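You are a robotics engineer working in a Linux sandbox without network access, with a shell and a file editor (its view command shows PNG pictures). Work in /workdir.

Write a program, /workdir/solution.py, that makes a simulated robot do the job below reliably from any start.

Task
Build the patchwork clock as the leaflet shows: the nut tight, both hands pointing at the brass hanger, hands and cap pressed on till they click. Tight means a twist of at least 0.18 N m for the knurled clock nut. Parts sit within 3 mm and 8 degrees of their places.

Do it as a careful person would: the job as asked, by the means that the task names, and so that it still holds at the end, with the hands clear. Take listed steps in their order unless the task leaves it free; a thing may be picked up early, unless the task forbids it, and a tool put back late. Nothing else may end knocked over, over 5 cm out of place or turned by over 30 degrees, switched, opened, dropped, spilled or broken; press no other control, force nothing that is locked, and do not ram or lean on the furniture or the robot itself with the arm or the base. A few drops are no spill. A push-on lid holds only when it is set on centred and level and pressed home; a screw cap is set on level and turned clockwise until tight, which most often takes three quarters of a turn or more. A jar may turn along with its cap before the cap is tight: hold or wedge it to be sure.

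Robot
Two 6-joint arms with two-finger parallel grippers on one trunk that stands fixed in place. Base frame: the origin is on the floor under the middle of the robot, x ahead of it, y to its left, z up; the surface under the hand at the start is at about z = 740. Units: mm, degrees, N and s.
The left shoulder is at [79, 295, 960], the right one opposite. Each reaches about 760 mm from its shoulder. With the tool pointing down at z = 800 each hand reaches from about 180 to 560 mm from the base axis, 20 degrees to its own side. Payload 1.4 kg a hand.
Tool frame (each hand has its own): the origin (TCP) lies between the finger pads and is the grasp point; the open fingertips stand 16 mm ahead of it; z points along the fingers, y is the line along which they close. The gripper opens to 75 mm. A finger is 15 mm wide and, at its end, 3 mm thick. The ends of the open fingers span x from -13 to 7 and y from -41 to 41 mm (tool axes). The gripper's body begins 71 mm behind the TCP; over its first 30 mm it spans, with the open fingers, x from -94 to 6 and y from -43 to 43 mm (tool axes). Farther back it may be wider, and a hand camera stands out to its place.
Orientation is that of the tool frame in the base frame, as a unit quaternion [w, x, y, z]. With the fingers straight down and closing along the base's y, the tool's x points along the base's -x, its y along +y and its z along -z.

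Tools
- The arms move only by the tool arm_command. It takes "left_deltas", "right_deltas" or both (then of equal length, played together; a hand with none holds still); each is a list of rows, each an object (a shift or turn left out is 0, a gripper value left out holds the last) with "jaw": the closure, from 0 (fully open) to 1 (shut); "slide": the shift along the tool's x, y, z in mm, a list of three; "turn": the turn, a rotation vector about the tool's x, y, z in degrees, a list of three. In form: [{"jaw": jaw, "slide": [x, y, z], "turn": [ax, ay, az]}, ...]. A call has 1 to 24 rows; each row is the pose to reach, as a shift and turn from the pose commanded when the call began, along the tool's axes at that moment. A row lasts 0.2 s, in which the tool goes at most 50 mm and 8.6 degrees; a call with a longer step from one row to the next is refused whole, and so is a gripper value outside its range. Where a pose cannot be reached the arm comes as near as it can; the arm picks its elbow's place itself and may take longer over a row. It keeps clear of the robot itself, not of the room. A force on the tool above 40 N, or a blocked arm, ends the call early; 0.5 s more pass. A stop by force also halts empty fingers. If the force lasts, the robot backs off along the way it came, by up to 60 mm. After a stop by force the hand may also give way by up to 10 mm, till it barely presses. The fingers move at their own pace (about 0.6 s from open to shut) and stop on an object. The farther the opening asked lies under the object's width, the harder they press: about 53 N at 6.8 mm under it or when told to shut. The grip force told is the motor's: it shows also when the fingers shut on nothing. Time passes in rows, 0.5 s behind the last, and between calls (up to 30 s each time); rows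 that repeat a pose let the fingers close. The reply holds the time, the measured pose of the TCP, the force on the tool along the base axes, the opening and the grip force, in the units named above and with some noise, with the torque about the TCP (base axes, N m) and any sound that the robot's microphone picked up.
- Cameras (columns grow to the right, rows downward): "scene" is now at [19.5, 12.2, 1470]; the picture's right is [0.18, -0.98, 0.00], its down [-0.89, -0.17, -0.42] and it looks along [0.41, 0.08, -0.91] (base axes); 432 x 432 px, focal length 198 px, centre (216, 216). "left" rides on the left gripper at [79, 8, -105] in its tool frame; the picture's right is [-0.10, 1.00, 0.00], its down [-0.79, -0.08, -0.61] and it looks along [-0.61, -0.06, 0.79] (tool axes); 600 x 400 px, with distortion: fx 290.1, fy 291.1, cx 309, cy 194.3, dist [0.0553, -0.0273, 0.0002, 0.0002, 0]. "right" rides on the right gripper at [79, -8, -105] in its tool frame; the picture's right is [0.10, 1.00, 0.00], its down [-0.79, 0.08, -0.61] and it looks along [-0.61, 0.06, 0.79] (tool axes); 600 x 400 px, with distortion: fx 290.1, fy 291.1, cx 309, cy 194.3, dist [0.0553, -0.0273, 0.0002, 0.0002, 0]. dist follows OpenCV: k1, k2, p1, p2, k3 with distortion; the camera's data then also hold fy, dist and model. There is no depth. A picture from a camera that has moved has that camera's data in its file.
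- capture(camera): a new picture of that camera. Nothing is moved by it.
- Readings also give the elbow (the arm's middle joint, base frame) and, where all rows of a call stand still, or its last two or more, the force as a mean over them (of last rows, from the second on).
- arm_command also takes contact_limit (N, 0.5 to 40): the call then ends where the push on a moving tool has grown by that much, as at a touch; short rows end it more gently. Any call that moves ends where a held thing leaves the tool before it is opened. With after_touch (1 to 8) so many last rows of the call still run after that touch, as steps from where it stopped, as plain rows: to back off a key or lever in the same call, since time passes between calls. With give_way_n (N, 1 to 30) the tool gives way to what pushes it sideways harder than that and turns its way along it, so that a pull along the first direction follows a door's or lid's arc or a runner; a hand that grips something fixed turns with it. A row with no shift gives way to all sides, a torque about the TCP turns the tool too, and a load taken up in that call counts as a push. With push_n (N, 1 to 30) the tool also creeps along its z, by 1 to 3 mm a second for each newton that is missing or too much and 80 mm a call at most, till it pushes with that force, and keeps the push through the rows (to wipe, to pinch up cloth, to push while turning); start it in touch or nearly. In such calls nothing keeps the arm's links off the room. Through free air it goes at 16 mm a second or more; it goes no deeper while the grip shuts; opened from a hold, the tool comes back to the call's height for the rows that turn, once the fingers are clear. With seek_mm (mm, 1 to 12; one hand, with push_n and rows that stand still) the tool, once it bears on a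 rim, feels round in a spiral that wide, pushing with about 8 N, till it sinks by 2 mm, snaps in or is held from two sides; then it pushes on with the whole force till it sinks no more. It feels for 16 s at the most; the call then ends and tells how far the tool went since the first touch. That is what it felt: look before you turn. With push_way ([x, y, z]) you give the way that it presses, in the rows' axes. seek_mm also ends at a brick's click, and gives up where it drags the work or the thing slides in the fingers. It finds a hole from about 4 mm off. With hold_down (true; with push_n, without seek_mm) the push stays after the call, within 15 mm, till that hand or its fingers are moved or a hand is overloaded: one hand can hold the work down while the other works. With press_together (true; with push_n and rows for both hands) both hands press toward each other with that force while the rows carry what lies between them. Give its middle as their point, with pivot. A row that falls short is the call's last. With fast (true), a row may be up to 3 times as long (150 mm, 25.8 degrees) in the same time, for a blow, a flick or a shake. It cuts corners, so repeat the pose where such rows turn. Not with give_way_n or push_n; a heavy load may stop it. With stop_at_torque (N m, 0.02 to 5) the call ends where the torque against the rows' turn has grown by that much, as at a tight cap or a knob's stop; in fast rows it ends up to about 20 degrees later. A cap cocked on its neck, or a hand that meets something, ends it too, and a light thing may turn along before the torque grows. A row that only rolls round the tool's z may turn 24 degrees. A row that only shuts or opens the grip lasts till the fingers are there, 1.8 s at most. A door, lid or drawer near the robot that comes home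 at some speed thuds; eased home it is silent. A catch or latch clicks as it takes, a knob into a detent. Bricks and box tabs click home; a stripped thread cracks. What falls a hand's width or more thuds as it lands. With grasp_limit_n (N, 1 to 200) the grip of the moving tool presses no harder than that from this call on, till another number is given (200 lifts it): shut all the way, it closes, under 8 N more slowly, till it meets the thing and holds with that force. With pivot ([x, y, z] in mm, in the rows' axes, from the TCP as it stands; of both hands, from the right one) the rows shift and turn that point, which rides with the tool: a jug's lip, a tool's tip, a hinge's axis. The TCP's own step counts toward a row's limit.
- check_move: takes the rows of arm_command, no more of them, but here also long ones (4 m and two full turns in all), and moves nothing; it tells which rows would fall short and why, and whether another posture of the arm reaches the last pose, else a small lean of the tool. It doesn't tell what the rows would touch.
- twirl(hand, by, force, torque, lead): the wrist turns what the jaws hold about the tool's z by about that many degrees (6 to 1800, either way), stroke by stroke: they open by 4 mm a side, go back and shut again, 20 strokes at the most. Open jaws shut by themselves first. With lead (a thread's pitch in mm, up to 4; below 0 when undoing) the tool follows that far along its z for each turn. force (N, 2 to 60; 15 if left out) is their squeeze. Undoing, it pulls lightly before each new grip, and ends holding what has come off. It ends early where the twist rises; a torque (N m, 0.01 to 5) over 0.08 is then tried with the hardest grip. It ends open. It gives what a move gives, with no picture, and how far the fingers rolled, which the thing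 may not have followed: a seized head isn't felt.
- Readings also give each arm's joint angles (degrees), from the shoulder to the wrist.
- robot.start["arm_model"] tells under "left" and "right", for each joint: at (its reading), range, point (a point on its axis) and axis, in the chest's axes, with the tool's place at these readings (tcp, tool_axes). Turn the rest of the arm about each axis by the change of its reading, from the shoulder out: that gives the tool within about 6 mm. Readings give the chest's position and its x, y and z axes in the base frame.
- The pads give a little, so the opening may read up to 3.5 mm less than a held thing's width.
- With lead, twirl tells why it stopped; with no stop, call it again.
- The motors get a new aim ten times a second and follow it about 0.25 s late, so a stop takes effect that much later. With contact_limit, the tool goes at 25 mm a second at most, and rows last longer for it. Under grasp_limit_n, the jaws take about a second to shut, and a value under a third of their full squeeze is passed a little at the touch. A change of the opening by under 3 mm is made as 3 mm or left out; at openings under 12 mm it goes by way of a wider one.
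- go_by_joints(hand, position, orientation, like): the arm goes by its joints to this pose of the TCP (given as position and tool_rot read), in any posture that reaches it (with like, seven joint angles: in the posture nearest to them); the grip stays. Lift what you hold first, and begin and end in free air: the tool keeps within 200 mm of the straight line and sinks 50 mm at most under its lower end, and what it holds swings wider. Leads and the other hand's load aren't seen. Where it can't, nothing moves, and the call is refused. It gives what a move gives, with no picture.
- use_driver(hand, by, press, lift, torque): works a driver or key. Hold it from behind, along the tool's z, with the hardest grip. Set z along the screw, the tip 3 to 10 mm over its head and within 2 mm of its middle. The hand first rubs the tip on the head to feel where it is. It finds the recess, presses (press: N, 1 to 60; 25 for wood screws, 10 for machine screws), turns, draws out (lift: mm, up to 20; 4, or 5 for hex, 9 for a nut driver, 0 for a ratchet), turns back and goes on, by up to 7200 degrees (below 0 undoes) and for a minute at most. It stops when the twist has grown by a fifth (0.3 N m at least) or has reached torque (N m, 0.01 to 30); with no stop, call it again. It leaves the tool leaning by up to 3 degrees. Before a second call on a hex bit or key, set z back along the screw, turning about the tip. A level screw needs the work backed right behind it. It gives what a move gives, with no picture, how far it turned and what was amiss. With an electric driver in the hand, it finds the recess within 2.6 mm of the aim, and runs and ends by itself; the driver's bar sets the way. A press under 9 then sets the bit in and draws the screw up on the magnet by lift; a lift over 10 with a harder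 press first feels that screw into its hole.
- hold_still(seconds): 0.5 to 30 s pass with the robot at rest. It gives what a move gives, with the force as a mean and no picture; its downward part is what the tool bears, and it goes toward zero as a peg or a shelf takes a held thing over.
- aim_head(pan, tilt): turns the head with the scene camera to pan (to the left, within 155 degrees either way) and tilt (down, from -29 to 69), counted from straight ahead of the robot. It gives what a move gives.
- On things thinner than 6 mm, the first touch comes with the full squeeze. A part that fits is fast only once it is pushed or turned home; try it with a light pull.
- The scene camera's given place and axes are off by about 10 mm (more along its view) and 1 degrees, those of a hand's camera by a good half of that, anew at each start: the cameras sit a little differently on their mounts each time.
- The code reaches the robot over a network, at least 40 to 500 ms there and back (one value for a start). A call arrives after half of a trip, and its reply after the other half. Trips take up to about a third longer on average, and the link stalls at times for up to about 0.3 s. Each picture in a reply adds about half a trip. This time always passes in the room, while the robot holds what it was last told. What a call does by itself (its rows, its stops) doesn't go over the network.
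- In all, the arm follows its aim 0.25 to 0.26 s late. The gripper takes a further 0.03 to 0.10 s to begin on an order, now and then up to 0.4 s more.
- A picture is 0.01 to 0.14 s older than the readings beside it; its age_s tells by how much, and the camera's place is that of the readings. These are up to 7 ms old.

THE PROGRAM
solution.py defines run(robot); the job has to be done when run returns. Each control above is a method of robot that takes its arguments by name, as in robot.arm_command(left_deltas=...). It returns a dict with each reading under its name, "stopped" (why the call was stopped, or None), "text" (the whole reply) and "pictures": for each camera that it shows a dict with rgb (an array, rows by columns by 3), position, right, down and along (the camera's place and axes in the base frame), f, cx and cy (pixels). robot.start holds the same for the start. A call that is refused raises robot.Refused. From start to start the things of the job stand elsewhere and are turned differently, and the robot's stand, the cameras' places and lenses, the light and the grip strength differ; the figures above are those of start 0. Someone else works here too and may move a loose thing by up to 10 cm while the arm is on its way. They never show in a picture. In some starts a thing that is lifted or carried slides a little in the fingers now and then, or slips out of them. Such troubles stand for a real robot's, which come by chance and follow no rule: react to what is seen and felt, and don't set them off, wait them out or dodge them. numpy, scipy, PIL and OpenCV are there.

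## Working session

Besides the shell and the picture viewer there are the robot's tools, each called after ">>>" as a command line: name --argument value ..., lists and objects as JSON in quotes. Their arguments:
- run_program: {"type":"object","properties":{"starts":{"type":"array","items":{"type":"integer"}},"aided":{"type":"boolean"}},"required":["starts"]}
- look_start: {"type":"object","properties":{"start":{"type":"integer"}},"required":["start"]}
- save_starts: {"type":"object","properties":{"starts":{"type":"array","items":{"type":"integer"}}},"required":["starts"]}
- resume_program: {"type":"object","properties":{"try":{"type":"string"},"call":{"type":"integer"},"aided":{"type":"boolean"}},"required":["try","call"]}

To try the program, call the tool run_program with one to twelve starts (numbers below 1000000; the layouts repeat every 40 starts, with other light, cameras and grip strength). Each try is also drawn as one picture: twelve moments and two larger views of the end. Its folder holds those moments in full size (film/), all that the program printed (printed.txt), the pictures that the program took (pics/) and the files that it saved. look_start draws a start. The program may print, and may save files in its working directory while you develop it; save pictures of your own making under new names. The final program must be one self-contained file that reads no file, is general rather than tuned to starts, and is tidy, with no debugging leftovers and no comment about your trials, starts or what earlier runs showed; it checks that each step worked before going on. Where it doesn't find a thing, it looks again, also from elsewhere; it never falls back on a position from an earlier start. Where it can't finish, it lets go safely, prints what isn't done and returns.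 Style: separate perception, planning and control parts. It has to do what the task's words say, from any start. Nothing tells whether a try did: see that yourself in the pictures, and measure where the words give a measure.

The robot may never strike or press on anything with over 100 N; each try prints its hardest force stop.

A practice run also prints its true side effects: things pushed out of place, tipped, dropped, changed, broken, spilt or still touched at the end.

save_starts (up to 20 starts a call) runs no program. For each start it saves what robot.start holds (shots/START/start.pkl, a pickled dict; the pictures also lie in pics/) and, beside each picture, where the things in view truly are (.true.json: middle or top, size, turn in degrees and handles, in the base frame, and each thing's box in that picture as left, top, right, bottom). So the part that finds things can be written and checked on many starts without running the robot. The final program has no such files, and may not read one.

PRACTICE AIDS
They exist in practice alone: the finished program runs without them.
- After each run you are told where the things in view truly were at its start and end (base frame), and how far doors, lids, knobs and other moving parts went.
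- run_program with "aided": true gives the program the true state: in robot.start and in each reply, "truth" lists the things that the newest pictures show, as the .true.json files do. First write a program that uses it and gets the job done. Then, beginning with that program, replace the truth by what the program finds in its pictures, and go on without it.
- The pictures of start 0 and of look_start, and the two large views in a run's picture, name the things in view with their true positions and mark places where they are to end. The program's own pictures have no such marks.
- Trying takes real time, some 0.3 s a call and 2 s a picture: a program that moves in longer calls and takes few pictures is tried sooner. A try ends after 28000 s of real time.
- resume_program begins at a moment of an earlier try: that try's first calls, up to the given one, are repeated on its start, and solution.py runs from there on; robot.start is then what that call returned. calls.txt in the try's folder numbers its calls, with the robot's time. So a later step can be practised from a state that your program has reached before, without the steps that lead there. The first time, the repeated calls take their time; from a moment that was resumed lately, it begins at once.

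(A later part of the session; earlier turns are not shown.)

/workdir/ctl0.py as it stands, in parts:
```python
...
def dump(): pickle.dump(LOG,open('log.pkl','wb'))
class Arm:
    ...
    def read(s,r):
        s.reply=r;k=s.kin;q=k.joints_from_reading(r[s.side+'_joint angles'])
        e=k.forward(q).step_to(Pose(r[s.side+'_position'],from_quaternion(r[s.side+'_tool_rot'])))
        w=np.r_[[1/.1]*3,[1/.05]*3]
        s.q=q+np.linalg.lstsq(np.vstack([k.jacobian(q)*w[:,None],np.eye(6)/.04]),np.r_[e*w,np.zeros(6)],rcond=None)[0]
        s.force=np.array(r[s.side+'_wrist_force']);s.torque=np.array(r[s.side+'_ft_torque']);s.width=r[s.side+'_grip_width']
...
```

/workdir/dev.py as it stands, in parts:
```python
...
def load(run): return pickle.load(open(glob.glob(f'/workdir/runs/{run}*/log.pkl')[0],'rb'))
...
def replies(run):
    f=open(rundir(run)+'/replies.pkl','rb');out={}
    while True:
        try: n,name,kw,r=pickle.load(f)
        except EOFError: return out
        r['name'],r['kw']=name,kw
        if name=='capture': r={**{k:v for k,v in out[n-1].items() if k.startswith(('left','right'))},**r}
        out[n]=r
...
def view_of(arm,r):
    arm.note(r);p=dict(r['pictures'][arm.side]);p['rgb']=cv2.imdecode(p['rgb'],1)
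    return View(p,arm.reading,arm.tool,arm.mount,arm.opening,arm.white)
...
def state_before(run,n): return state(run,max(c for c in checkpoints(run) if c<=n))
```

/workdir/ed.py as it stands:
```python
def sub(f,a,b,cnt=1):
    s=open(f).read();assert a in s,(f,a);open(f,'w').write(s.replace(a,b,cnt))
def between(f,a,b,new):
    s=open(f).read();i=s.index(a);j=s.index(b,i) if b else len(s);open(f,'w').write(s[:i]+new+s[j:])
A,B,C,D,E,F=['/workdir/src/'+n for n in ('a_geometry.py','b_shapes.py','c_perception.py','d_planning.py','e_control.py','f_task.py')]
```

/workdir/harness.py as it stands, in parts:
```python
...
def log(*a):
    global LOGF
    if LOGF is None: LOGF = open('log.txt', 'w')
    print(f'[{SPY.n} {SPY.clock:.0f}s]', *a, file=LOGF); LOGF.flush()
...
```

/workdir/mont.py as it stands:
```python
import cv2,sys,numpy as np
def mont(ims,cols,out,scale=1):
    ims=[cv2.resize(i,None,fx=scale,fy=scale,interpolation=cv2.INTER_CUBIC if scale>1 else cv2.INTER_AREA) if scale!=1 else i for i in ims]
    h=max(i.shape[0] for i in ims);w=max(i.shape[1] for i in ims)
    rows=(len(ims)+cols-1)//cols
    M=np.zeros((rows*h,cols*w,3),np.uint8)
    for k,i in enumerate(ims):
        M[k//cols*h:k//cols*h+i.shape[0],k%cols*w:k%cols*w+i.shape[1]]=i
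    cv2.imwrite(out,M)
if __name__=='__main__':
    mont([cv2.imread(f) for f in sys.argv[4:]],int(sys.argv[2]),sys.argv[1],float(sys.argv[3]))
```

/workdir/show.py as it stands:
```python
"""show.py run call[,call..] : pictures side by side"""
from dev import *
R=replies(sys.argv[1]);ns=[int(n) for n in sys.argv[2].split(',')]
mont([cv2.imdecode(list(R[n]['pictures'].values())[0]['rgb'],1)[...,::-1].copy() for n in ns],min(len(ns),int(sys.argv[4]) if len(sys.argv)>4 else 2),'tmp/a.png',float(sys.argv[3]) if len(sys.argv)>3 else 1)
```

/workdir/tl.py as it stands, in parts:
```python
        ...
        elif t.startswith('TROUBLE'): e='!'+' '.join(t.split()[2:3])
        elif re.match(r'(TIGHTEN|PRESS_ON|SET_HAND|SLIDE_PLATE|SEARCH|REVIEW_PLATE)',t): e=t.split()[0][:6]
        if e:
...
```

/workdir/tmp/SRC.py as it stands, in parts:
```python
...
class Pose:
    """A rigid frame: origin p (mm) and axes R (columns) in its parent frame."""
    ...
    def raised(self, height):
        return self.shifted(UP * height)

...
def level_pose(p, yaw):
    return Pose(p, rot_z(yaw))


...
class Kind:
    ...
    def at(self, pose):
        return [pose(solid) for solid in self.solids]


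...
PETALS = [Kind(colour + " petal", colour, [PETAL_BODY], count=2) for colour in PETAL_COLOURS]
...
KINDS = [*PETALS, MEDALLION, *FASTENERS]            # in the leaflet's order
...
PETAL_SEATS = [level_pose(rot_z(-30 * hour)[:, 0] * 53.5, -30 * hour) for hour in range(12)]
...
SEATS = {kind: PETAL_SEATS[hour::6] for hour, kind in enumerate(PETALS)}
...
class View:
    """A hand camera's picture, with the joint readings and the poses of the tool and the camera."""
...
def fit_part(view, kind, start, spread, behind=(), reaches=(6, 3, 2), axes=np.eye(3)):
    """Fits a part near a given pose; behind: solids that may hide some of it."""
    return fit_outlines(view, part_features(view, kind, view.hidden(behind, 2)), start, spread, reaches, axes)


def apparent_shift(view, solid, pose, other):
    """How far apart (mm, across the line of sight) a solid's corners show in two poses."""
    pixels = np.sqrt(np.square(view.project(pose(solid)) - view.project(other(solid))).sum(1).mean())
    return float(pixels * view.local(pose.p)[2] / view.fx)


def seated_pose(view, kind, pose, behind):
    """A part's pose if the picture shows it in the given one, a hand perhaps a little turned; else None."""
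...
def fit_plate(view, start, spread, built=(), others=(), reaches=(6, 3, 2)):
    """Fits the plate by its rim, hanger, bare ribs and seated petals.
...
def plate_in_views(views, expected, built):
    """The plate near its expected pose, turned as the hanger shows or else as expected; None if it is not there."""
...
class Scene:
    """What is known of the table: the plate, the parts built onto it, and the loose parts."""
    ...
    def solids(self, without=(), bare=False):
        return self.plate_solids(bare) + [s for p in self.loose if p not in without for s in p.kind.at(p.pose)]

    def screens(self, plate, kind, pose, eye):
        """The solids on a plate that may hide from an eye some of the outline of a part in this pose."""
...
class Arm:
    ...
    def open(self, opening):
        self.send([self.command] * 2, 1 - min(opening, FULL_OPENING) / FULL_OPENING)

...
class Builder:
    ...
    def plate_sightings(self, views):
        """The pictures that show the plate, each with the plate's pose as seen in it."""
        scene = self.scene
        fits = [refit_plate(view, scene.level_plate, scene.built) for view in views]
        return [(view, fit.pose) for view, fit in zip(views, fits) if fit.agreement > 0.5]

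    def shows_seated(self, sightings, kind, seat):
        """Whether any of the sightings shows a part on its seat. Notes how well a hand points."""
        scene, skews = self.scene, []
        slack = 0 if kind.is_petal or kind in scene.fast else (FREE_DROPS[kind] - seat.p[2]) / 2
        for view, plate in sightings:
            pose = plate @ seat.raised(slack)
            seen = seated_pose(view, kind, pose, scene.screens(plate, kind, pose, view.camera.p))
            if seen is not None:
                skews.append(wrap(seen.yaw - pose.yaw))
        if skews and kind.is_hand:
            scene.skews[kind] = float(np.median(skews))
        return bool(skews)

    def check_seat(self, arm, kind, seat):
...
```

View /workdir/tmp/a.png

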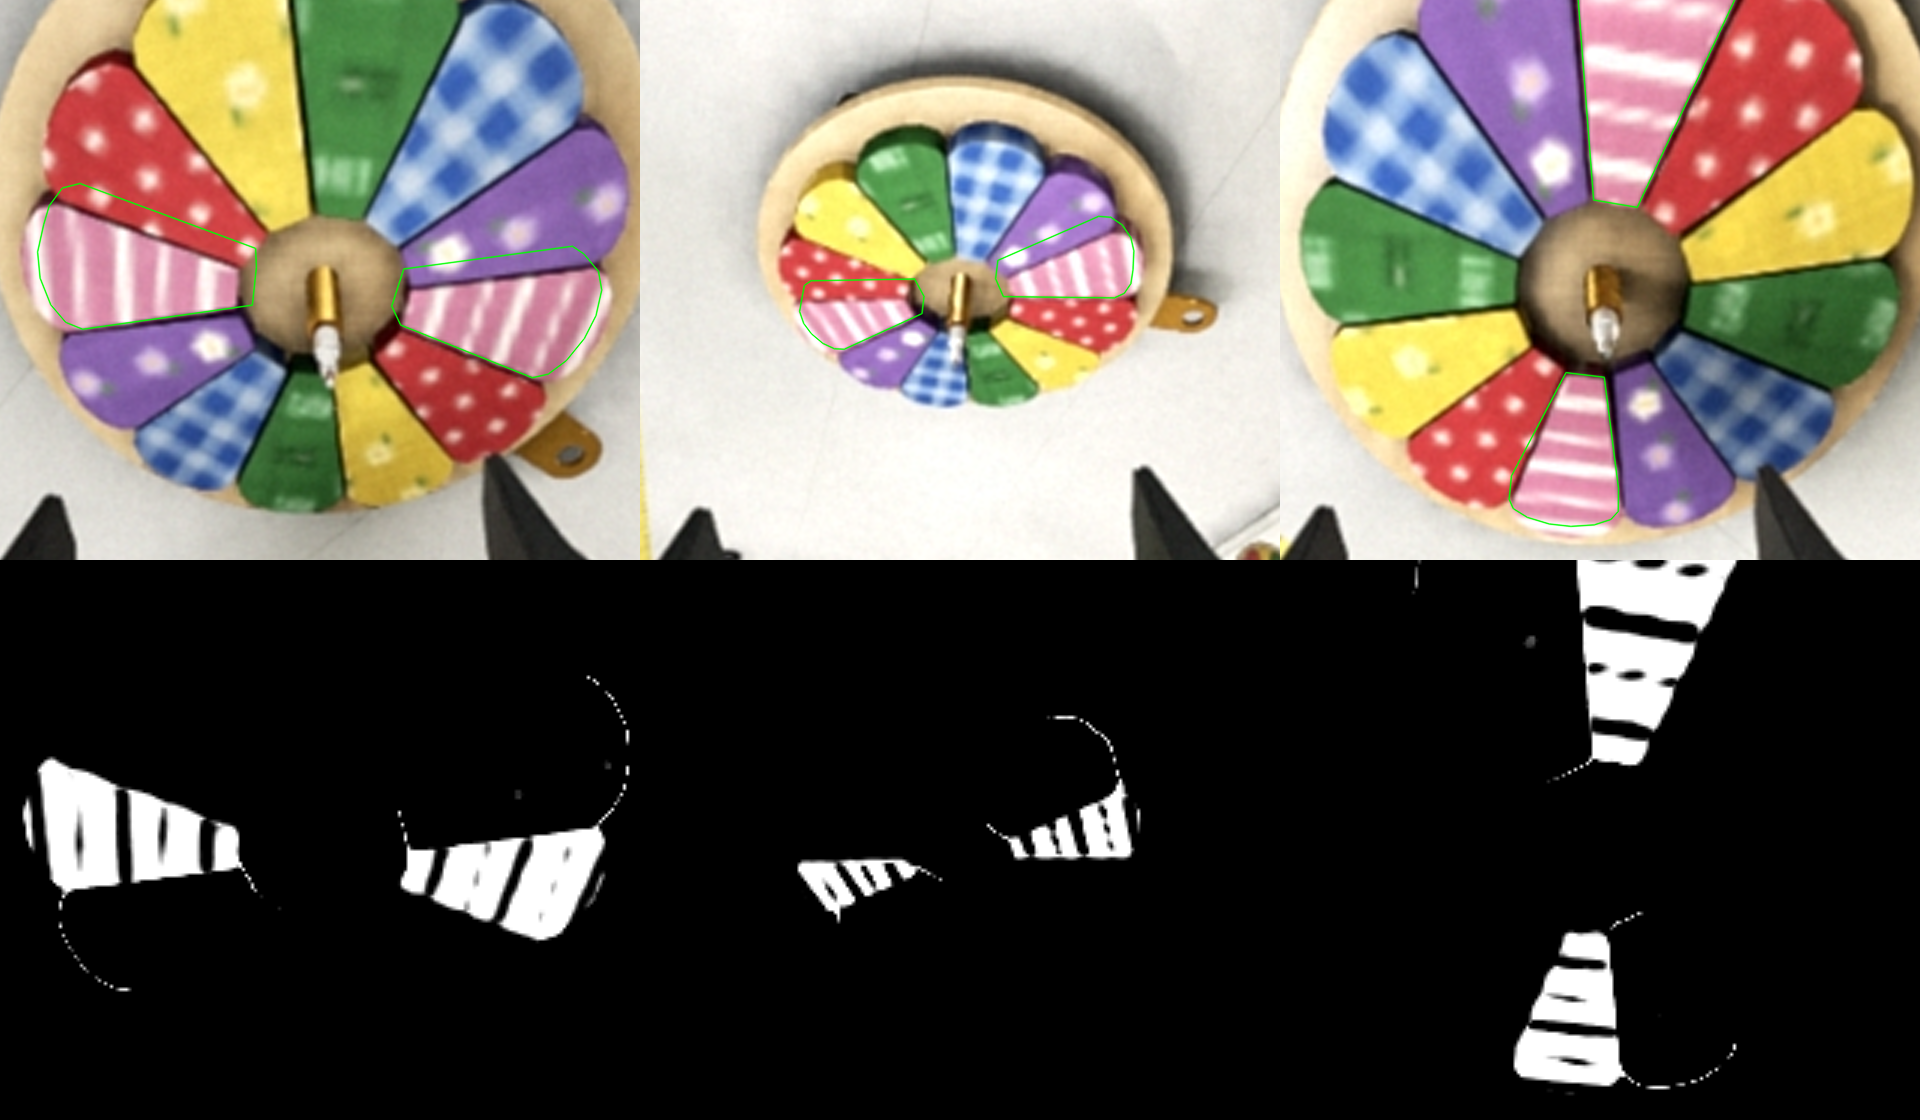

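```bash
cd /workdir && cat tseat.py tseat2.py; ls runs | sed 's/_start.*//' | uniq -c | tail -20; grep -l "SEATED .*petal False" runs/0[23]*/log.txt | while read f; do echo $f; grep "SEATED .*petal False 1" $f | cut -c1-60; done
```

```text
from dev import *
import re
def cases():
    for d in sorted(glob.glob('runs/034_*')):
        run=d[5:];L=open(d+'/log.txt').read().splitlines();R=None
        want=[];kind=None
        for i,l in enumerate(L):
            m=re.match(r'\[(\d+) ',l)
            if not m: continue
            n=int(m[1])
            if 'PLAN (' in l: kind=re.search(r"PLAN \('([a-z ]+)'",l)[1]
            if 'FIT_PETAL' in l: cp=n;last=None
            if 'on seat' in l and 'petal' in kind and 'TRUE' in l:
                t=np.array(re.search(r'TRUE \[([^\]]*)\]',l)[1].split(),float)
                if 4<t[2]<7: last=n
            if 'SEATED' in l and 'RELEASE' in ''.join(L[max(i-9,0):i]): want.append((cp,kind,n,last))
        if not want: continue
        R=replies(run)
        for cp,kind,n,last in want:
            b=state(run,cp);k=b.hold.kind;arm=b.hold.arm
            T=[t for t in R[n]['truth'] if k.colour in t['name'] and t['centre'][2]>760]
            v=view_of(arm,R[n])
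            seat=min(b.scene.free_seats(k),key=lambda s:flat_distance(b.scene.plate(s.p),v.tool.p))
            t=min(T,key=lambda t:flat_distance(t['centre'],b.scene.plate(seat.p)))
            built=list(b.scene.built)
            yield run,n,k,seat,v,b.scene.plate,built,t,False,arm.mount
            if last: yield run,last,k,seat,view_of(arm,R[last]),b.scene.plate,built,t,True,arm.mount
if __name__=='__main__':
    out=[]
    for run,n,k,seat,v,plate,built,t,neg,mount in cases():
        out.append((run,n,KINDS.index(k),PETAL_SEATS.index(seat),(dict(v.picture),v.reading,(v.tool.p,v.tool.R),(mount.p,mount.R),v.opening,v.raw.reshape(-1,3)[0]*0+ (v.raw.astype(float).sum((0,1))/v.rgb.astype(float).sum((0,1)))),(plate.p,plate.R),[(KINDS.index(a),PETAL_SEATS.index(s)) for a,s in built],t,neg))
    pickle.dump(out,open('tmp/seats.pkl','wb'));print(len(out))
from dev import *
C=pickle.load(open('tmp/seats.pkl','rb'));ims=[];res=[]
for run,n,k,s,(pic,rd,tool,mount,op,white),plate,built,t,neg in C:
    v=View(pic,rd,Pose(*tool),Pose(*mount),op,white);k=KINDS[k];seat=PETAL_SEATS[s];sc=Scene();sc.built=[(KINDS[a],PETAL_SEATS[b]) for a,b in built]
    sc.plate=Pose(*plate);me=k.at(sc.plate@seat)+k.at((sc.plate@seat).raised(6))
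    f=fit_plate(v,sc.level_plate,[5,5,4,.5,.5,1.5],sc.built,me,(12,6,3,2));pose=f.pose@seat
    fit=fit_part(v,k,pose,[1.5,1.5,1.5,3,3,3],sc.screens(f.pose,k,pose,v.camera.p),(8,4,2))
    d=np.linalg.norm(v.project(fit.pose(PETAL_BODY))-v.project(pose(PETAL_BODY)),axis=1)*v.local(pose.p)[2]/v.fx
    off=pose.inverse()@fit.pose
    res.append((neg,t['centre'][2],t['tilt'],np.sqrt((d**2).mean()),fit.agreement,run,n,k.colour,off.p,to_rotvec(off.R)))
    if not neg and res[-1][3]>1.25 and len(ims)<8: ims.append(crop(draw(v,[(k.solids,pose,(255,255,0)),(k.solids,fit.pose,(0,0,255))]),v,pose.p,400,300))
pos=sorted([r for r in res if not r[0]],key=lambda r:-r[3]);neg=sorted([r for r in res if r[0]],key=lambda r:r[3])
print(len(pos),len(neg))
for r in pos[:12]+neg[:8]: print(*[round(x,2) if isinstance(x,float) else x for x in r])
print('low ag',[(round(r[4],2),r[5][4:],r[6]) for r in sorted(pos,key=lambda r:r[4])[:5]])
while len(ims)%4: ims.append(ims[0]*0)
cv2.imwrite('tmp/a.png',np.vstack([np.hstack(ims[k:k+4]) for k in range(0,len(ims),4)]))
      1 018
      1 019
      1 020
      1 021
      1 022
      1 023
      1 024
      1 025
      1 026
      1 027
      1 028
      1 029
      1 030
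      1 031
      2 032
      4 033
     12 034
      1 035
     12 036
     12 037
runs/036_start12/log.txt
runs/036_start5/log.txt
runs/037_start5/log.txt
runs/037_start9/log.txt
```

```bash
cd /workdir && cat > e4.py <<'E'
from ed import *
between(C,'def seated_pose','def fit_plate','''def seated_pose(view, kind, pose, behind):
    """A part's pose if the picture shows it in the given one, a hand perhaps a little turned; else None."""
    starts = [pose @ level_pose([0, 0, 0], yaw) for yaw in (range(-24, 25, 6) if kind.is_hand else [0])]
    fit = max((fit_part(view, kind, start, [1.5, 1.5, 1.5, 3, 3, 3], behind, (8, 4, 2)) for start in starts),
              key=lambda fit: fit.points * fit.agreement)
    if kind.is_petal:                                   # its pattern may have drawn the outline away
        close = fit_part(view, kind, pose, [0.3, 0.3, 0.3, 0.5, 0.5, 0.5], behind, (2, 2))
        fit = close if close.agreement > 0.8 * fit.agreement else fit
    seen = Pose(fit.pose.p, pose.R) if kind.is_hand else fit.pose
    return fit.pose if fit.agreement > 0.45 and apparent_shift(view, kind.solids[0], pose, seen) < 2.6 else None


''')
E
PYTHONPATH=. python e4.py; cat > tseat3.py <<'E'
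from dev import *
import re
def both(v,k,pose,behind):
    fit=fit_part(v,k,pose,[1.5,1.5,1.5,3,3,3],behind,(8,4,2)); close=fit_part(v,k,pose,[0.3,0.3,0.3,.5,.5,.5],behind,(2,2))
    return fit.agreement,apparent_shift(v,k.solids[0],pose,fit.pose),close.agreement,apparent_shift(v,k.solids[0],pose,close.pose)
out=[]
for run,n,k,s,(pic,rd,tool,mount,op,white),plate,built,t,neg in pickle.load(open('tmp/seats.pkl','rb')):
    v=View(pic,rd,Pose(*tool),Pose(*mount),op,white);k=KINDS[k];seat=PETAL_SEATS[s];sc=Scene();sc.built=[(KINDS[a],PETAL_SEATS[b]) for a,b in built]
    sc.plate=Pose(*plate);me=k.at(sc.plate@seat)+k.at((sc.plate@seat).raised(6))
    f=fit_plate(v,sc.level_plate,[5,5,4,.5,.5,1.5],sc.built,me,(12,6,3,2));pose=f.pose@seat
    out.append(('neg' if neg else 'pos',run,n,k.colour,s,*both(v,k,pose,sc.screens(f.pose,k,pose,v.camera.p))))
for d in sorted(glob.glob('runs/037_*')):
    run=d[5:];L=open(d+'/log.txt').read().splitlines();R=None
    for i,l in enumerate(L):
        if 'REVIEW_PLATE' in l:
            n0=int(l[1:].split()[0]); S=[x for x in L[i+1:i+600] if 'SEATED' in x][:12]
            if len(S)<12 or any('petal' not in x for x in S): continue
            n1=int(S[0][1:].split()[0])
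            if int(S[-1][1:].split()[0])!=n1 or n1-n0>14: continue
            R=R or replies(run); b=state_before(run,n0); sc=b.scene
            ns=[n for n in range(n0+1,n1+1) if R[n]['name']=='capture']
            views=[view_of(b.arms[R[n]['kw']['camera']=='right'],R[n]) for n in ns]
            sc.built=[(k,s) for k in PETALS for s in SEATS[k]]
            sc.plate=plate_in_views(views,sc.plate,sc.built)
            if sc.plate is None: continue
            for view,plate in b.plate_sightings(views):
                for k,seat in sc.built:
                    for tag,pose in (('rev',plate@seat),('low',plate@seat.raised(-5.4))):
                        out.append((tag,run,n0,k.colour,PETAL_SEATS.index(seat),*both(view,k,pose,sc.screens(plate,k,pose,view.camera.p))))
pickle.dump(out,open('tmp/seat3.pkl','wb'))
E
time python tseat3.py; cat > tseat4.py <<'E'
import pickle,numpy as np,collections
out=pickle.load(open('tmp/seat3.pkl','rb'))
def old(r): return r[5]>.45 and r[6]<2.6
def new(ratio,least=.45):
    return lambda r: (r[7]>least and r[8]<2.6) if r[7]>ratio*r[5] else old(r)
for name,f in [('old',old)]+[(f'new{x}',new(x)) for x in (.6,.7,.8,.9)]+[('close only %s'%x,lambda r,x=x:r[7]>x) for x in (.4,.45,.5,.55)]:
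    res=[]
    for tag in ('pos','neg','rev','low'):
        rows=[r for r in out if r[0]==tag]; g=collections.defaultdict(list)
        for r in rows: g[r[1:5]].append(f(r))
        res.append(f'{tag} {sum(map(f,rows))}/{len(rows)}'+(f' any {sum(map(any,g.values()))}/{len(g)}' if tag in('rev','low') else ''))
    print(name,*res,sep=' | ')
E
python tseat4.py
```

```text
old | pos 72/72 | neg 0/72 | rev 624/720 any 237/240 | low 152/720 any 127/240
new0.6 | pos 72/72 | neg 0/72 | rev 705/720 any 240/240 | low 253/720 any 192/240
new0.7 | pos 72/72 | neg 0/72 | rev 696/720 any 240/240 | low 232/720 any 183/240
new0.8 | pos 72/72 | neg 0/72 | rev 685/720 any 240/240 | low 210/720 any 170/240
new0.9 | pos 72/72 | neg 0/72 | rev 669/720 any 240/240 | low 189/720 any 158/240
close only 0.4 | pos 72/72 | neg 0/72 | rev 701/720 any 240/240 | low 297/720 any 203/240
close only 0.45 | pos 72/72 | neg 0/72 | rev 691/720 any 240/240 | low 269/720 any 193/240
close only 0.5 | pos 72/72 | neg 0/72 | rev 667/720 any 240/240 | low 229/720 any 177/240
close only 0.55 | pos 72/72 | neg 0/72 | rev 639/720 any 240/240 | low 185/720 any 152/240
real	1m10.230s
user	1m9.574s
sys	0m0.859s
```

```bash
cd /workdir && cat >> tseat4.py <<'E'
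print()
for name,f in [('old',old)]+[(f'new{x}',new(x)) for x in (.5,.6,.7,.8,.9)]+[('close only %s'%x,lambda r,x=x:r[7]>x) for x in (.35,.4,.45,.5,.55)]:
    res=[]
    for tag in ('rev','low'):
        rows=[r for r in out if r[0]==tag]; g=collections.defaultdict(list)
        for r in rows: g[r[1:5]].append(f(r))
        res.append(f'{tag} '+str(np.bincount([sum(v) for v in g.values()],minlength=4)))
    print(name,*res,sep=' | ')
for tag in ('pos','neg'): print(tag,np.percentile([r[7] for r in out if r[0]==tag],[0,5,50,95,100]).round(2))
for tag in ('rev','low'):
    g=collections.defaultdict(list)
    for r in out:
        if r[0]==tag: g[r[1:5]].append(r[7])
    print(tag,'mean close',np.percentile([np.mean(v) for v in g.values()],[0,1,5,25,50,75,95,99,100]).round(2))
E
python tseat4.py | tail -16
```

```text
old | rev [  3  17  53 167] | low [113 103  23   1]
new0.5 | rev [  0   0  16 224] | low [ 37 125  75   3]
new0.6 | rev [  0   0  15 225] | low [ 48 133  57   2]
new0.7 | rev [  0   2  20 218] | low [ 57 136  45   2]
new0.8 | rev [  0   4  27 209] | low [ 70 131  38   1]
new0.9 | rev [  0   7  37 196] | low [ 82 128  29   1]
close only 0.35 | rev [  0   0  10 230] | low [ 26 110  99   5]
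close only 0.4 | rev [  0   1  17 222] | low [ 37 113  86   4]
close only 0.45 | rev [  0   1  27 212] | low [ 47 118  74   1]
close only 0.5 | rev [  0   5  43 192] | low [ 63 125  52   0]
close only 0.55 | rev [  0  17  47 176] | low [ 88 119  33   0]
pos [0.6  0.66 0.91 0.98 1.  ]
neg [0.   0.   0.04 0.13 0.16]
rev mean close [0.49 0.5  0.57 0.67 0.76 0.9  0.96 0.98 0.99]
low mean close [0.03 0.11 0.16 0.27 0.37 0.49 0.58 0.63 0.66]
```

```bash
cd /workdir && cat > e4.py <<'E'
from ed import *
sub(C,"close.agreement > 0.8 * fit.agreement","close.agreement > 0.6 * fit.agreement")
sub(F,'''        """Whether any of the sightings shows a part on its seat. Notes how well a hand points."""''','''        """Whether a sighting shows a part on its seat; for a petal, half of them must. Notes how well a hand points."""''')
sub(F,'''        return bool(skews)
''','''        return len(skews) >= max(kind.is_petal * len(sightings) / 2, 1)
''')
E
PYTHONPATH=. python e4.py; W=200 ./lg 037_start7 "PLAN|TROUBLE|step|line miss|travel|sight|fit p[a-z]* petal|squeeze|STRAYS|hold|can_reach" 395 660 | cut -c1-200 | head -150
```

```text
[396 848s] PLAN (purple petal, right, lean, 20, exact, True, cramp 0, from, [ 575.35, -289.51, 740. ], to, [352.86, 27.68, 763.5 ], seat, q, [ -1., 64., -33., 48., 16., -53.], [ 45., 52., -15., 60., 2
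[398 856s] travel miss left [ 1.29 -0.16 0.43 0.1 -0.07 -0.09]
[399 857s] in step right
[401 864s] travel miss right [ 1.23 -0.58 0.09 0.17 -0.02 -0.1 ]
[402 864s] sight [ 0.38 3.24 1.3 0. 0. -0.49]
[403 867s] line miss [-0.87 -0.61 0.05 0.06 -0.08 -0.19] F [ 0.66 -0.92 2.23]
[404 867s] fit purple petal ag 0.84 n 103 vis 1.00 [ 0.1 0.02 -0.06] [-0.35 0.09 0.28]
[405 869s] line miss [-1.71 1.14 -1.63 0.08 0.39 0.14] F [-0.13 -0.37 2.45]
[406 872s] step J2+ want 0.54 got 0.91 (bias -0.23 lag -0.09 others 0.12
[407 873s] step J2- want -0.33 got 0.02 (bias -0.29 lag -0.03 others 0.09
[408 875s] step J2- want -0.31 got -0.02 (bias -0.35 lag 0.03 others 0.05
[409 877s] step J2- want -0.28 got -0.61 (bias -0.29 lag -0.03 others 0.07
[410 879s] step J2+ want 0.34 got -0.26 (bias -0.23 lag 0.03 others 0.12
[411 881s] step J2+ want 0.54 got 0.38 (bias -0.20 lag 0.06 others 0.10
[412 884s] step J2+ want 0.21 got -0.20 (bias -0.14 lag 0.12 others 0.07
[413 886s] step J2+ want 0.38 got 0.74 (bias -0.20 lag 0.06 others 0.10
[414 888s] step J2- want -0.32 got -0.60 (bias -0.14 lag 0.00 others 0.04
[415 890s] step J2+ want 0.27 got 0.23 (bias -0.13 lag 0.01 others 0.08
[416 892s] step J4+ want -0.76 got -0.68 (bias -0.04 lag -0.03 others 0.06
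[416 892s] TROUBLE in poise something is in the way of the right hand
[417 893s] in step left
[421 905s] travel miss right [ 3.03 -1.61 0.73 -0.35 -0.99 0.09]
[423 912s] travel miss left [-1.35 -0.62 -0.74 -0.01 0.15 -0.18]
[425 917s] travel miss left [ 0.74 0.39 0.31 0.31 -0.29 0.15]
[428 924s] travel miss left [-2.12 1.17 -1.74 0.45 0.44 -0.14]
[431 933s] travel miss left [ 0.52 -0.38 1.06 0.13 -0.29 -0.18]
[432 934s] in step right
[433 938s] travel miss right [ 0.14 -0.51 -0.45 -0.31 0.03 -0.13]
[435 944s] travel miss right [-1.57 -0.76 -0.91 -0.09 0.33 0.05]
[437 949s] travel miss right [ 0.2 1.46 -3.35 1.25 0.47 0.51]
[438 949s] fit purple petal ag 0.41 n 17 vis 1.00 [ 3.03 -6.06 -1.55] [-16.34 2.92 9.8 ]
[438 949s] fit purple petal ag 0.35 n 16 vis 1.00 [-1.04 -0.89 0.62] [-2.1 5.37 -1.99]
[438 949s] fit purple petal ag 0.41 n 18 vis 1.00 [ 0.57 -1.95 -0.66] [-0.51 11.5 8.07]
[438 949s] fit purple petal ag 0.39 n 16 vis 1.00 [ 1.32 -2.51 -1.12] [-12.22 -4.14 5.66]
[438 949s] fit purple petal ag 0.44 n 18 vis 1.00 [ 0.27 -0.3 1.32] [ 0.11 -3.17 7.94]
[438 949s] fit purple petal ag 0.53 n 23 vis 1.00 [-0.34 -2.99 -0.58] [-3. 4.6 10.45]
[438 949s] fit purple petal ag 0.93 n 42 vis 1.00 [ 0.37 -0.83 -1.54] [-3.88 2.57 -1.02]
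[438 949s] fit purple petal ag 0.94 n 46 vis 1.00 [-0.17 -2.84 -0.65] [-3.64 2.84 -0.57]
[438 949s] fit purple petal ag 0.96 n 49 vis 1.00 [-1.52 0.02 0.4 ] [-3.28 3.31 -1.87]
[438 949s] fit purple petal ag 0.93 n 42 vis 1.00 [ 0.29 0.02 -1.24] [-0.37 -0.17 0.07]
[438 949s] fit purple petal ag 0.92 n 45 vis 1.00 [ 0.23 -1.8 -0.53] [-0.15 -0.07 0.82]
[438 949s] fit purple petal ag 0.98 n 50 vis 1.00 [-1.44 0.52 0.58] [ 0.04 0.39 -0.62]
[438 949s] fit purple petal ag 0.96 n 43 vis 1.00 [-0.57 -0.62 -2.06] [-3.6 0.59 -5.3 ]
[438 949s] fit purple petal ag 0.92 n 45 vis 1.00 [-1.05 -2.83 -1.65] [-3.57 1.11 -4.98]
[438 949s] fit purple petal ag 0.96 n 49 vis 1.00 [-2.11 -0.14 -0.4 ] [-3.25 1.46 -6.46]
[438 949s] fit purple petal ag 0.93 n 42 vis 1.00 [ 0.13 -0.03 -1.26] [-0.42 -0.25 0.03]
[438 949s] fit purple petal ag 0.92 n 45 vis 1.00 [ 0.21 -1.86 -0.65] [-0.18 -0.03 0.8 ]
[438 949s] fit purple petal ag 0.98 n 50 vis 1.00 [-1.44 0.33 0.53] [ 0.01 0.38 -0.68]
[438 949s] fit purple petal ag 0.93 n 42 vis 1.00 [-0.63 -1.09 -1.62] [-6.68 1.67 -1.02]
[438 949s] fit purple petal ag 0.94 n 46 vis 1.00 [-0.88 -3.14 -0.93] [-6.68 2.07 -0.6 ]
[438 949s] fit purple petal ag 0.96 n 49 vis 1.00 [-2.16 -0.49 0.17] [-6.32 2.42 -2.01]
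[438 949s] fit purple petal ag 0.93 n 42 vis 1.00 [ 0.12 -0.04 -1.3 ] [-0.38 -0.18 0.07]
[438 949s] fit purple petal ag 0.92 n 45 vis 1.00 [ 0.17 -1.83 -0.65] [-0.21 -0.03 0.8 ]
[438 949s] fit purple petal ag 0.98 n 50 vis 1.00 [-1.45 0.4 0.54] [-0.04 0.37 -0.66]
[438 949s] fit purple petal ag 0.93 n 42 vis 1.00 [ 0.62 -0.91 -1.44] [-6.77 1.31 -2.8 ]
[438 949s] fit purple petal ag 0.92 n 45 vis 1.00 [-0.02 -2.86 -0.46] [-6.67 1.51 -2.29]
[438 949s] fit purple petal ag 0.96 n 49 vis 1.00 [-1.35 0.11 0.36] [-6.21 1.97 -3.63]
[438 949s] fit purple petal ag 0.93 n 42 vis 1.00 [ 0.34 0.01 -1.23] [-0.42 -0.19 0.05]
[438 949s] fit purple petal ag 0.92 n 45 vis 1.00 [ 0.26 -1.83 -0.52] [-0.19 -0.09 0.82]
[438 949s] fit purple petal ag 0.98 n 50 vis 1.00 [-1.42 0.5 0.58] [-0.01 0.36 -0.61]
[438 949s] fit purple petal ag 0.93 n 42 vis 1.00 [-0.1 -0.55 -1.35] [-2.87 2.49 -0.7 ]
[438 949s] fit purple petal ag 0.94 n 46 vis 1.00 [-0.61 -2.39 -0.28] [-2.59 2.57 -0.06]
[438 949s] fit purple petal ag 0.96 n 49 vis 1.00 [-1.99 0.51 0.8 ] [-2.27 3.06 -1.32]
[438 949s] fit purple petal ag 0.93 n 42 vis 1.00 [ 0.34 0.04 -1.24] [-0.35 -0.16 0.05]
[438 949s] fit purple petal ag 0.94 n 46 vis 1.00 [ 0.25 -1.77 -0.5 ] [-0.13 -0.08 0.76]
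[438 949s] fit purple petal ag 0.98 n 50 vis 1.00 [-1.45 0.57 0.59] [ 0.06 0.39 -0.61]
[438 949s] fit purple petal ag 0.96 n 43 vis 1.00 [-1.31 -0.86 -1.8 ] [-6.29 2.62 -3.57]
[438 949s] fit purple petal ag 0.94 n 46 vis 1.00 [-1.51 -3.09 -1.45] [-6.42 3.33 -3.53]
[438 949s] fit purple petal ag 0.96 n 49 vis 1.00 [-2.71 -0.64 -0.25] [-6.14 3.62 -5.03]
[438 949s] fit purple petal ag 0.93 n 42 vis 1.00 [ 0.01 -0.06 -1.28] [-0.36 -0.18 0.04]
[438 949s] fit purple petal ag 0.92 n 45 vis 1.00 [ 0.14 -1.84 -0.7 ] [-0.18 0.02 0.78]
[438 949s] fit purple petal ag 0.98 n 50 vis 1.00 [-1.52 0.28 0.48] [-0.08 0.42 -0.73]
[438 949s] fit purple petal ag 0.93 n 42 vis 1.00 [-0.28 -0.61 -1.46] [-5.98 1.8 -2.24]
[438 949s] fit purple petal ag 0.94 n 46 vis 1.00 [-0.78 -2.54 -0.52] [-5.78 2.1 -1.78]
[438 949s] fit purple petal ag 0.96 n 49 vis 1.00 [-1.99 0.37 0.52] [-5.42 2.5 -3.11]
[438 949s] fit purple petal ag 0.93 n 42 vis 1.00 [ 0.24 0.01 -1.26] [-0.39 -0.18 0.07]
[438 949s] fit purple petal ag 0.92 n 45 vis 1.00 [ 0.21 -1.8 -0.56] [-0.16 -0.04 0.8 ]
[438 949s] fit purple petal ag 0.98 n 50 vis 1.00 [-1.46 0.49 0.57] [ 0.01 0.39 -0.64]
[438 949s] STRAYS purple petal [([ 575.39, -289.15, 740.64], 1, 143]
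[438 949s] PLAN (purple petal, right, lean, 35, exact, False, cramp 0, from, [ 575.39, -289.15, 740. ], to, [ 330., -120., 740.], RELAY, q, [ 6., 49., 4., 7., -15., 23.], [ 47., 33., 29., 30., -34., 9
[439 957s] travel miss right [-0.27 -0.09 -0.55 -0.02 0.01 0.19]
[440 957s] sight [ 1.15 -0.8 1.51 0. 0. -0.23]
[441 959s] line miss [-2. 0.6 -0.95 0.06 0.46 -0.06] F [-0.37 0.5 2.39]
[442 959s] fit purple petal ag 0.91 n 86 vis 1.00 [ 0.24 -0. -0.17] [-0.11 0.31 0.09]
[443 962s] line miss [ 0.2 -0.85 0.76 -0.11 -0.19 0.13] F [0.75 1.06 2.73]
[444 964s] step J2+ want 0.94 got 1.04 (bias -0.17 lag -0.05 others 0.08
[445 966s] step J4+ want -0.67 got -0.59 (bias -0.03 lag -0.03 others 0.03
[446 968s] squeeze 35.4
[447 968s] fit purple petal ag 0.74 n 50 vis 0.73 [-0.27 -0.43 0.53] [-0.23 0.32 0.54]
[447 968s] hold [ 0.35 0.45 -0.95] rv[ 0.35 -0.39 -0.37] ag 0.74 w 35.4
[451 979s] travel miss right [-0.9 2.31 -0.15 0.27 0.35 0.26]
[452 979s] fit purple petal ag 0.69 n 47 vis 0.74 [-0.31 -0.08 -0.12] [-0.26 0.03 0.06]
[452 979s] hold [ 0.67 0.53 -0.83] rv[ 0.61 -0.42 -0.43] ag 0.69 w 35.4
[453 982s] line miss [ 1.05 1.69 -0.03 0.34 0.11 -0.22] F [-0.59 0.37 2.59]
[458 991s] PLAN (purple petal, left, lean, 20, exact, True, cramp 0, from, [ 329.32, -119.38, 740. ], to, [401.57, 120.73, 763.5 ], seat, q, [-59., 63., -33., 60., 19., -89.], [-27., 30., 24., 17., -1
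[460 998s] travel miss right [ 6.88 -0.81 0.63 -0.42 -1.42 0.09]
[461 999s] in step left
[463 1007s] travel miss left [-0.43 0.41 -0.47 -0.22 0.43 0.04]
[464 1007s] sight [-1.68 -0.96 -0.77 0. 0. -0.12]
[465 1010s] line miss [ 0.57 1. -0.69 -0.2 0. -0.04] F [ 0.62 -0.13 2.55]
[466 1010s] fit purple petal ag 0.87 n 101 vis 1.00 [-0.49 0.32 -0.34] [-0.3 -0.01 0.1 ]
[467 1012s] line miss [-0.21 1.25 -1.57 0.08 0.28 0.1 ] F [-5.22 10.42 1.02]
[468 1014s] step J2+ want 0.53 got 0.84 (bias -0.12 lag -0.06 others 0.20
[469 1016s] step J2- want -0.21 got -0.07 (bias -0.15 lag -0.03 others 0.06
[470 1018s] step J1- want -0.29 got -0.16 (bias 0.03 lag 0.01 J4- want -0.62 got -0.54 (bias -0.05 lag -0.05 others 0.10
[471 1020s] step J2- want -0.13 got -0.01 (bias -0.17 lag -0.01 others 0.02
[472 1022s] step J1- want -0.17 got -0.03 (bias 0.00 lag 0.04 others 0.10
[473 1025s] step J1- want -0.14 got 0.04 (bias -0.03 lag 0.08 others 0.05
[474 1027s] step J1- want -0.16 got -0.14 (bias -0.04 lag 0.08 others 0.04
[475 1030s] squeeze 58.1
[476 1030s] fit purple petal ag 0.68 n 65 vis 0.80 [-0.22 -0.81 1.3 ] [-0.62 0.3 -0.36]
[476 1030s] hold [ 0.23 0.62 -1.82] rv[ 0.88 -0.66 0.34] ag 0.68 w 58.1
[480 1041s] travel miss left [-1.52 0.43 -0.31 -0.02 0.43 -0.27]
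[481 1041s] fit purple petal ag 0.82 n 79 vis 0.80 [-0.02 -0. 0.14] [0.33 0.14 0.12]
[481 1041s] hold [ 0.26 0.61 -1.96] rv[ 0.55 -0.8 0.23] ag 0.82 w 58.1
[482 1044s] line miss [-0.73 -0.12 0.06 0.39 0.15 0.01] F [ 0.06 -0.69 2.61]
[485 1049s] fit purple petal ag 0.93 n 51 vis 0.46 [-0. 0.05 0.21] [0.27 0.24 0.28]
[485 1049s] hold [ 0.25 0.56 -2.03] rv[ 0.61 -0.9 0.07] ag 0.93 w 58.1
[488 1054s] fit purple petal ag 1.00 n 49 vis 0.41 [ 0.06 -0.16 0.02] [ 0.45 0.22 -0.65]
[488 1054s] hold [ 0.18 0.7 -2.05] rv[ 0.16 -1.11 0.72] ag 1.00 w 58.1
[493 1062s] fit purple petal ag 0.97 n 63 vis 0.60 [-0.41 -0.63 -0.22] [-0.63 0.01 -0.22]
[493 1062s] PLAN (purple petal, left, lean, -15, exact, False, cramp 10, from, [194.04, 107.78, 740. ], to, [ 270., -100., 740.], RELAY, q, [-34., 28., 44., 27., -14., -59.], [-50., 51., -2., 40., -16
[494 1062s] can_reach True
[495 1069s] travel miss left [ 1.38 -0.43 0.49 -0.09 -0.39 -0.1 ]
[496 1069s] TROUBLE in sight_part the purple petal has moved
[496 1069s] PLAN (purple petal, left, lean, -15, exact, False, cramp 8, from, [192.66, 108.38, 740. ], to, [390., 240., 740.], RELAY, q, [-42., 32., 36., 35., -10., -37.], [-14., 52., -2., 56., 5., 19
[497 1069s] can_reach True
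[498 1072s] travel miss left [ 0.54 -0.72 0.13 -0.06 -0.3 0.05]
[499 1072s] sight [-0.83 1.82 -0.1 0. 0. -0.15]
[500 1075s] line miss [ 0.38 -0.03 0.32 0.06 -0.23 0.12] F [0.88 0.97 2.49]
[501 1075s] fit purple petal ag 0.00 n 0 vis 0.00 [0. 0. 0.] [0. 0. 0.]
[502 1078s] line miss [ 0.37 -0.81 0.33 -0.18 -0.3 -0.07] F [0.63 0.18 2.56]
[503 1079s] step J2+ want 1.40 got 1.39 (bias -0.05 lag -0.01 others 0.11
[504 1081s] step J4- want -1.00 got -0.90 (bias -0.02 lag -0.03 others 0.03
[505 1085s] squeeze 40.5
[508 1094s] travel miss left [-0.2 -0.21 -0.95 0.06 0.1 -0.09]
[509 1094s] fit purple petal ag 0.35 n 24 vis 0.57 [-0.25 -2.42 -0.75] [ 0.57 -0.16 2.09]
[509 1094s] fit purple petal ag 0.00 n 0 vis 0.54 [ 0.95 0.77 -2.15] [ 33.86 -13.07 -1.2 ]
[509 1094s] fit purple petal ag 0.00 n 0 vis 0.55 [-0.09 -0.89 3.31] [ 3.08 -1.51 0.47]
[509 1094s] fit purple petal ag 0.43 n 33 vis 0.62 [-0.52 -1.38 4.36] [12.61 -5.33 0.3 ]
[509 1094s] fit purple petal ag 0.41 n 30 vis 0.61 [0.56 0.79 0.23] [ 7.04 -3.02 1.01]
[509 1094s] fit purple petal ag 0.32 n 31 vis 0.73 [-0.49 -0.69 2.53] [ 0.68 -0.69 2.26]
[509 1094s] fit purple petal ag 0.31 n 27 vis 0.72 [-1.82 0.51 3.18] [-17.66 9.41 10.03]
[509 1094s] TROUBLE in measure the purple petal does not show in the fingers
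[512 1102s] TROUBLE in travel the left arm stopped: stopped in row 11 (left hand: the held thing left the tool; the commanded pose is now the measured one
[513 1102s] in step left
[517 1109s] in step right
[518 1112s] travel miss left [-1.23 -0.62 -0.71 0.23 0.17 -0.02]
[520 1117s] travel miss left [-0.41 0.17 0.26 0.23 -0.07 -0.03]
[523 1124s] travel miss left [-1.79 0.49 -0.8 0.31 0.25 -0.2 ]
```

```bash
cd /workdir && W=200 ./lg 037_start7 "PLAN|TROUBLE|step|line miss|sight|squeeze|STRAYS|hold|can_reach" 524 660 | cut -c1-200 | head -150; python show.py 037_start7 499,501,509,534,536,568,570,602,604
```

```text
[531 1142s] STRAYS purple petal [([363.16, 184.65, 754.39], 89, -157]
[531 1142s] PLAN (purple petal, left, lean, -90, exact, False, cramp 0, from, [363.16, 184.65, 754.39], to, [330. , 260. , 755.28], RELAY, q, [-19., 46., 5., 54., -11., 49.], [ 4., 57., -2., 68., -14.
[533 1149s] sight [-0.43 -2.15 -3.74 2.29 -1.5 0.63]
[534 1151s] line miss [ 0.71 0.96 -0.48 0.16 0.16 0.27] F [-5.94 2.68 1.21]
[536 1155s] line miss [ 0.89 -0.47 0.42 -0.09 -0.09 0.01] F [0.76 0.82 2.7 ]
[537 1156s] step J2+ want 1.03 got 0.60 (bias -0.00 lag 0.05 others 0.19
[538 1159s] step J2+ want 0.50 got -0.01 (bias 0.06 lag 0.11 others 0.10
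[539 1161s] step J2+ want 0.51 got 0.01 (bias 0.12 lag 0.17 others 0.01
[540 1163s] step J2+ want 0.49 got -0.00 (bias 0.18 lag 0.23 others 0.08
[541 1165s] step J2+ want 0.49 got 0.02 (bias 0.24 lag 0.29 others 0.05
[542 1167s] step J2+ want 0.50 got 0.10 (bias 0.30 lag 0.35 others 0.16
[543 1169s] step J2+ want 0.50 got 0.18 (bias 0.36 lag 0.35 others 0.29
[544 1171s] step J2+ want 0.52 got 0.05 (bias 0.42 lag 0.35 others 0.10
[545 1173s] step J2+ want 0.53 got 0.06 (bias 0.48 lag 0.35 others 0.10
[546 1175s] step J2+ want 0.54 got 0.05 (bias 0.50 lag 0.35 others 0.10
[547 1178s] step J2+ want 0.54 got 0.04 (bias 0.50 lag 0.35 others 0.02
[547 1178s] TROUBLE in poise something is in the way of the left hand
[550 1183s] in step right
[565 1222s] STRAYS purple petal [([364.05, 184.83, 754.21], 88, -156]
[565 1222s] PLAN (purple petal, left, lean, -90, exact, False, cramp 0, from, [364.05, 184.83, 754.21], to, [330. , 260. , 755.28], RELAY, q, [-19., 46., 5., 53., -10., 48.], [ 4., 57., -2., 68., -14.
[567 1229s] sight [-0.69 -2.51 -2.31 1.66 -1.61 -0.26]
[568 1231s] line miss [ 0.23 1.12 -0.8 0.15 0.26 0.05] F [-5.07 2.76 1.19]
[570 1235s] line miss [-1.19 0.31 -0.14 -0.1 0.09 0.22] F [-0.25 0.94 2.32]
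[571 1237s] step J2+ want 0.84 got 0.56 (bias -0.12 lag 0.05 others 0.09
[572 1239s] step J2+ want 0.28 got 0.04 (bias -0.07 lag 0.09 others 0.06
[573 1241s] step J2+ want 0.27 got 0.02 (bias -0.02 lag 0.14 others 0.05
[574 1243s] step J2+ want 0.28 got -0.01 (bias 0.03 lag 0.20 others 0.01
[575 1245s] step J2+ want 0.29 got 0.01 (bias 0.09 lag 0.26 others 0.05
[576 1247s] step J2+ want 0.28 got -0.02 (bias 0.15 lag 0.32 others 0.04
[577 1250s] step J2+ want 0.32 got -0.00 (bias 0.21 lag 0.35 others 0.02
[578 1252s] step J2+ want 0.32 got 0.09 (bias 0.26 lag 0.35 others 0.11
[579 1254s] step J1- want -0.47 got -0.43 (bias -0.01 lag 0.09 J4- want -0.67 got -0.18 (bias -0.10 lag 0.03 others 0.14
[580 1256s] step J4- want -0.55 got -0.00 (bias -0.16 lag 0.09 others 0.09
[581 1258s] step J4- want -0.53 got -0.00 (bias -0.22 lag 0.15 others 0.01
[581 1258s] TROUBLE in poise something is in the way of the left hand
[584 1264s] in step right
[599 1302s] STRAYS purple petal [([363.93, 184.84, 754.17], 89, -156]
[599 1302s] PLAN (purple petal, left, lean, -90, exact, False, cramp 0, from, [363.93, 184.84, 754.17], to, [330. , 260. , 755.28], RELAY, q, [-19., 45., 6., 53., -11., 48.], [ 4., 57., -2., 68., -14.
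[601 1309s] sight [-0.84 -1.67 -2.69 1.57 -0.78 -1.07]
[602 1312s] line miss [ 0.11 0.8 0.35 -0.05 0.07 0.1 ] F [-6.48 2.73 1.24]
[604 1316s] line miss [-0.21 0.39 -0.53 -0.17 -0.15 0.1 ] F [0.72 0.66 2.45]
[605 1318s] step J2+ want 0.82 got 0.49 (bias -0.08 lag 0.05 others 0.10
[606 1320s] step J2+ want 0.35 got 0.04 (bias -0.02 lag 0.11 others 0.04
[607 1322s] step J2+ want 0.32 got 0.02 (bias 0.04 lag 0.17 others 0.16
[608 1324s] step J2+ want 0.32 got 0.02 (bias 0.10 lag 0.23 others 0.04
[609 1326s] step J2+ want 0.32 got 0.01 (bias 0.16 lag 0.29 others 0.06
[610 1328s] step J2+ want 0.32 got 0.00 (bias 0.22 lag 0.35 others 0.01
[611 1330s] step J2+ want 0.32 got 0.09 (bias 0.26 lag 0.35 others 0.14
[612 1332s] step J2+ want 0.33 got 0.04 (bias 0.32 lag 0.35 others 0.06
[613 1334s] step J2+ want 0.32 got -0.00 (bias 0.38 lag 0.35 others 0.04
[614 1337s] step J1- want -0.65 got -0.53 (bias -0.03 lag 0.10 J4- want -0.48 got -0.01 (bias -0.04 lag 0.03 others 0.06
[615 1339s] squeeze 58.5
[620 1352s] line miss [-1.07 -1.12 -1.02 0.01 0.35 -0.06] F [-0.03 0.87 2.02]
[631 1372s] STRAYS purple petal [([329.22, 265.04, 740.96], 3, -54]
[631 1372s] PLAN (purple petal, left, lean, 20, exact, True, cramp 0, from, [329.22, 265.04, 740. ], to, [349.87, 27. , 763.5 ], seat, q, [-10., 18., 51., 8., 14., -44.], [-43., 32., 21., 19., 4., -13
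[633 1378s] TROUBLE in sight_part the purple petal has moved
[633 1378s] PLAN (purple petal, left, lean, 25, exact, False, cramp 3, from, [250.91, 304.78, 740. ], to, [410., 300., 740.], RELAY, q, [ 9., 9., 65., 11., -24., 75.], [ 4., 38., 18., 39., -25., 100.]
[634 1378s] can_reach True
[637 1386s] sight [-0.76 -1.05 -0.99 0. 0. -0.08]
[638 1389s] line miss [-1.04 0.47 -0.24 0.1 0.02 -0.05] F [ 0.74 -0.23 3.04]
[640 1392s] line miss [-2.15 0.11 -1.13 -0.07 0.41 0.15] F [ 0.08 -0.89 3.32]
[641 1394s] step J2+ want 1.70 got 2.09 (bias -0.03 lag 0.29 others 0.09
[642 1396s] step J2- want -0.45 got -0.64 (bias 0.01 lag 0.25 others 0.07
[643 1398s] step J4+ want -1.95 got -1.58 (bias -0.09 lag -0.03 others 0.03
[644 1400s] step J4+ want -0.38 got -0.29 (bias -0.11 lag -0.05 others 0.04
[645 1403s] squeeze 35.4
[646 1403s] hold [ 0.9 -0.09 1.07] rv[ 0.17 0.21 -1.1 ] ag 0.79 w 35.4
[650 1410s] hold [0.4 0.1 1.47] rv[ 0.37 0.27 -1.24] ag 0.73 w 35.4
[651 1413s] line miss [ 0.16 0.26 -0.17 0.23 -0.06 -0.08] F [0.37 1.19 2.43]
[656 1422s] PLAN (purple petal, left, lean, 20, exact, True, cramp 0, from, [407.94, 300.59, 740. ], to, [349.87, 27. , 763.5 ], seat, q, [ 0., 28., 35., 8., 3., -9.], [-43., 32., 21., 19., 4., -13.] 
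[658 1428s] sight [2.65 2.96 0.24 0. 0. 0.43]
[659 1430s] line miss [-0.15 -0.33 0.03 -0.3 0.03 -0.2 ] F [ 0.97 -1. 2.77]Traceback (most recent call last):
  File "/workdir/show.py", line 4, in <module>
    mont([cv2.imdecode(list(R[n]['pictures'].values())[0]['rgb'],1)[...,::-1].copy() for n in ns],min(len(ns),int(sys.argv[4]) if len(sys.argv)>4 else 2),'tmp/a.png',float(sys.argv[3]) if len(sys.argv)>3 else 1)
                       ~~~~~~~~~~~~~~~~~~~~~~~~~~~~~~~^^^
IndexError: list index out of range
```

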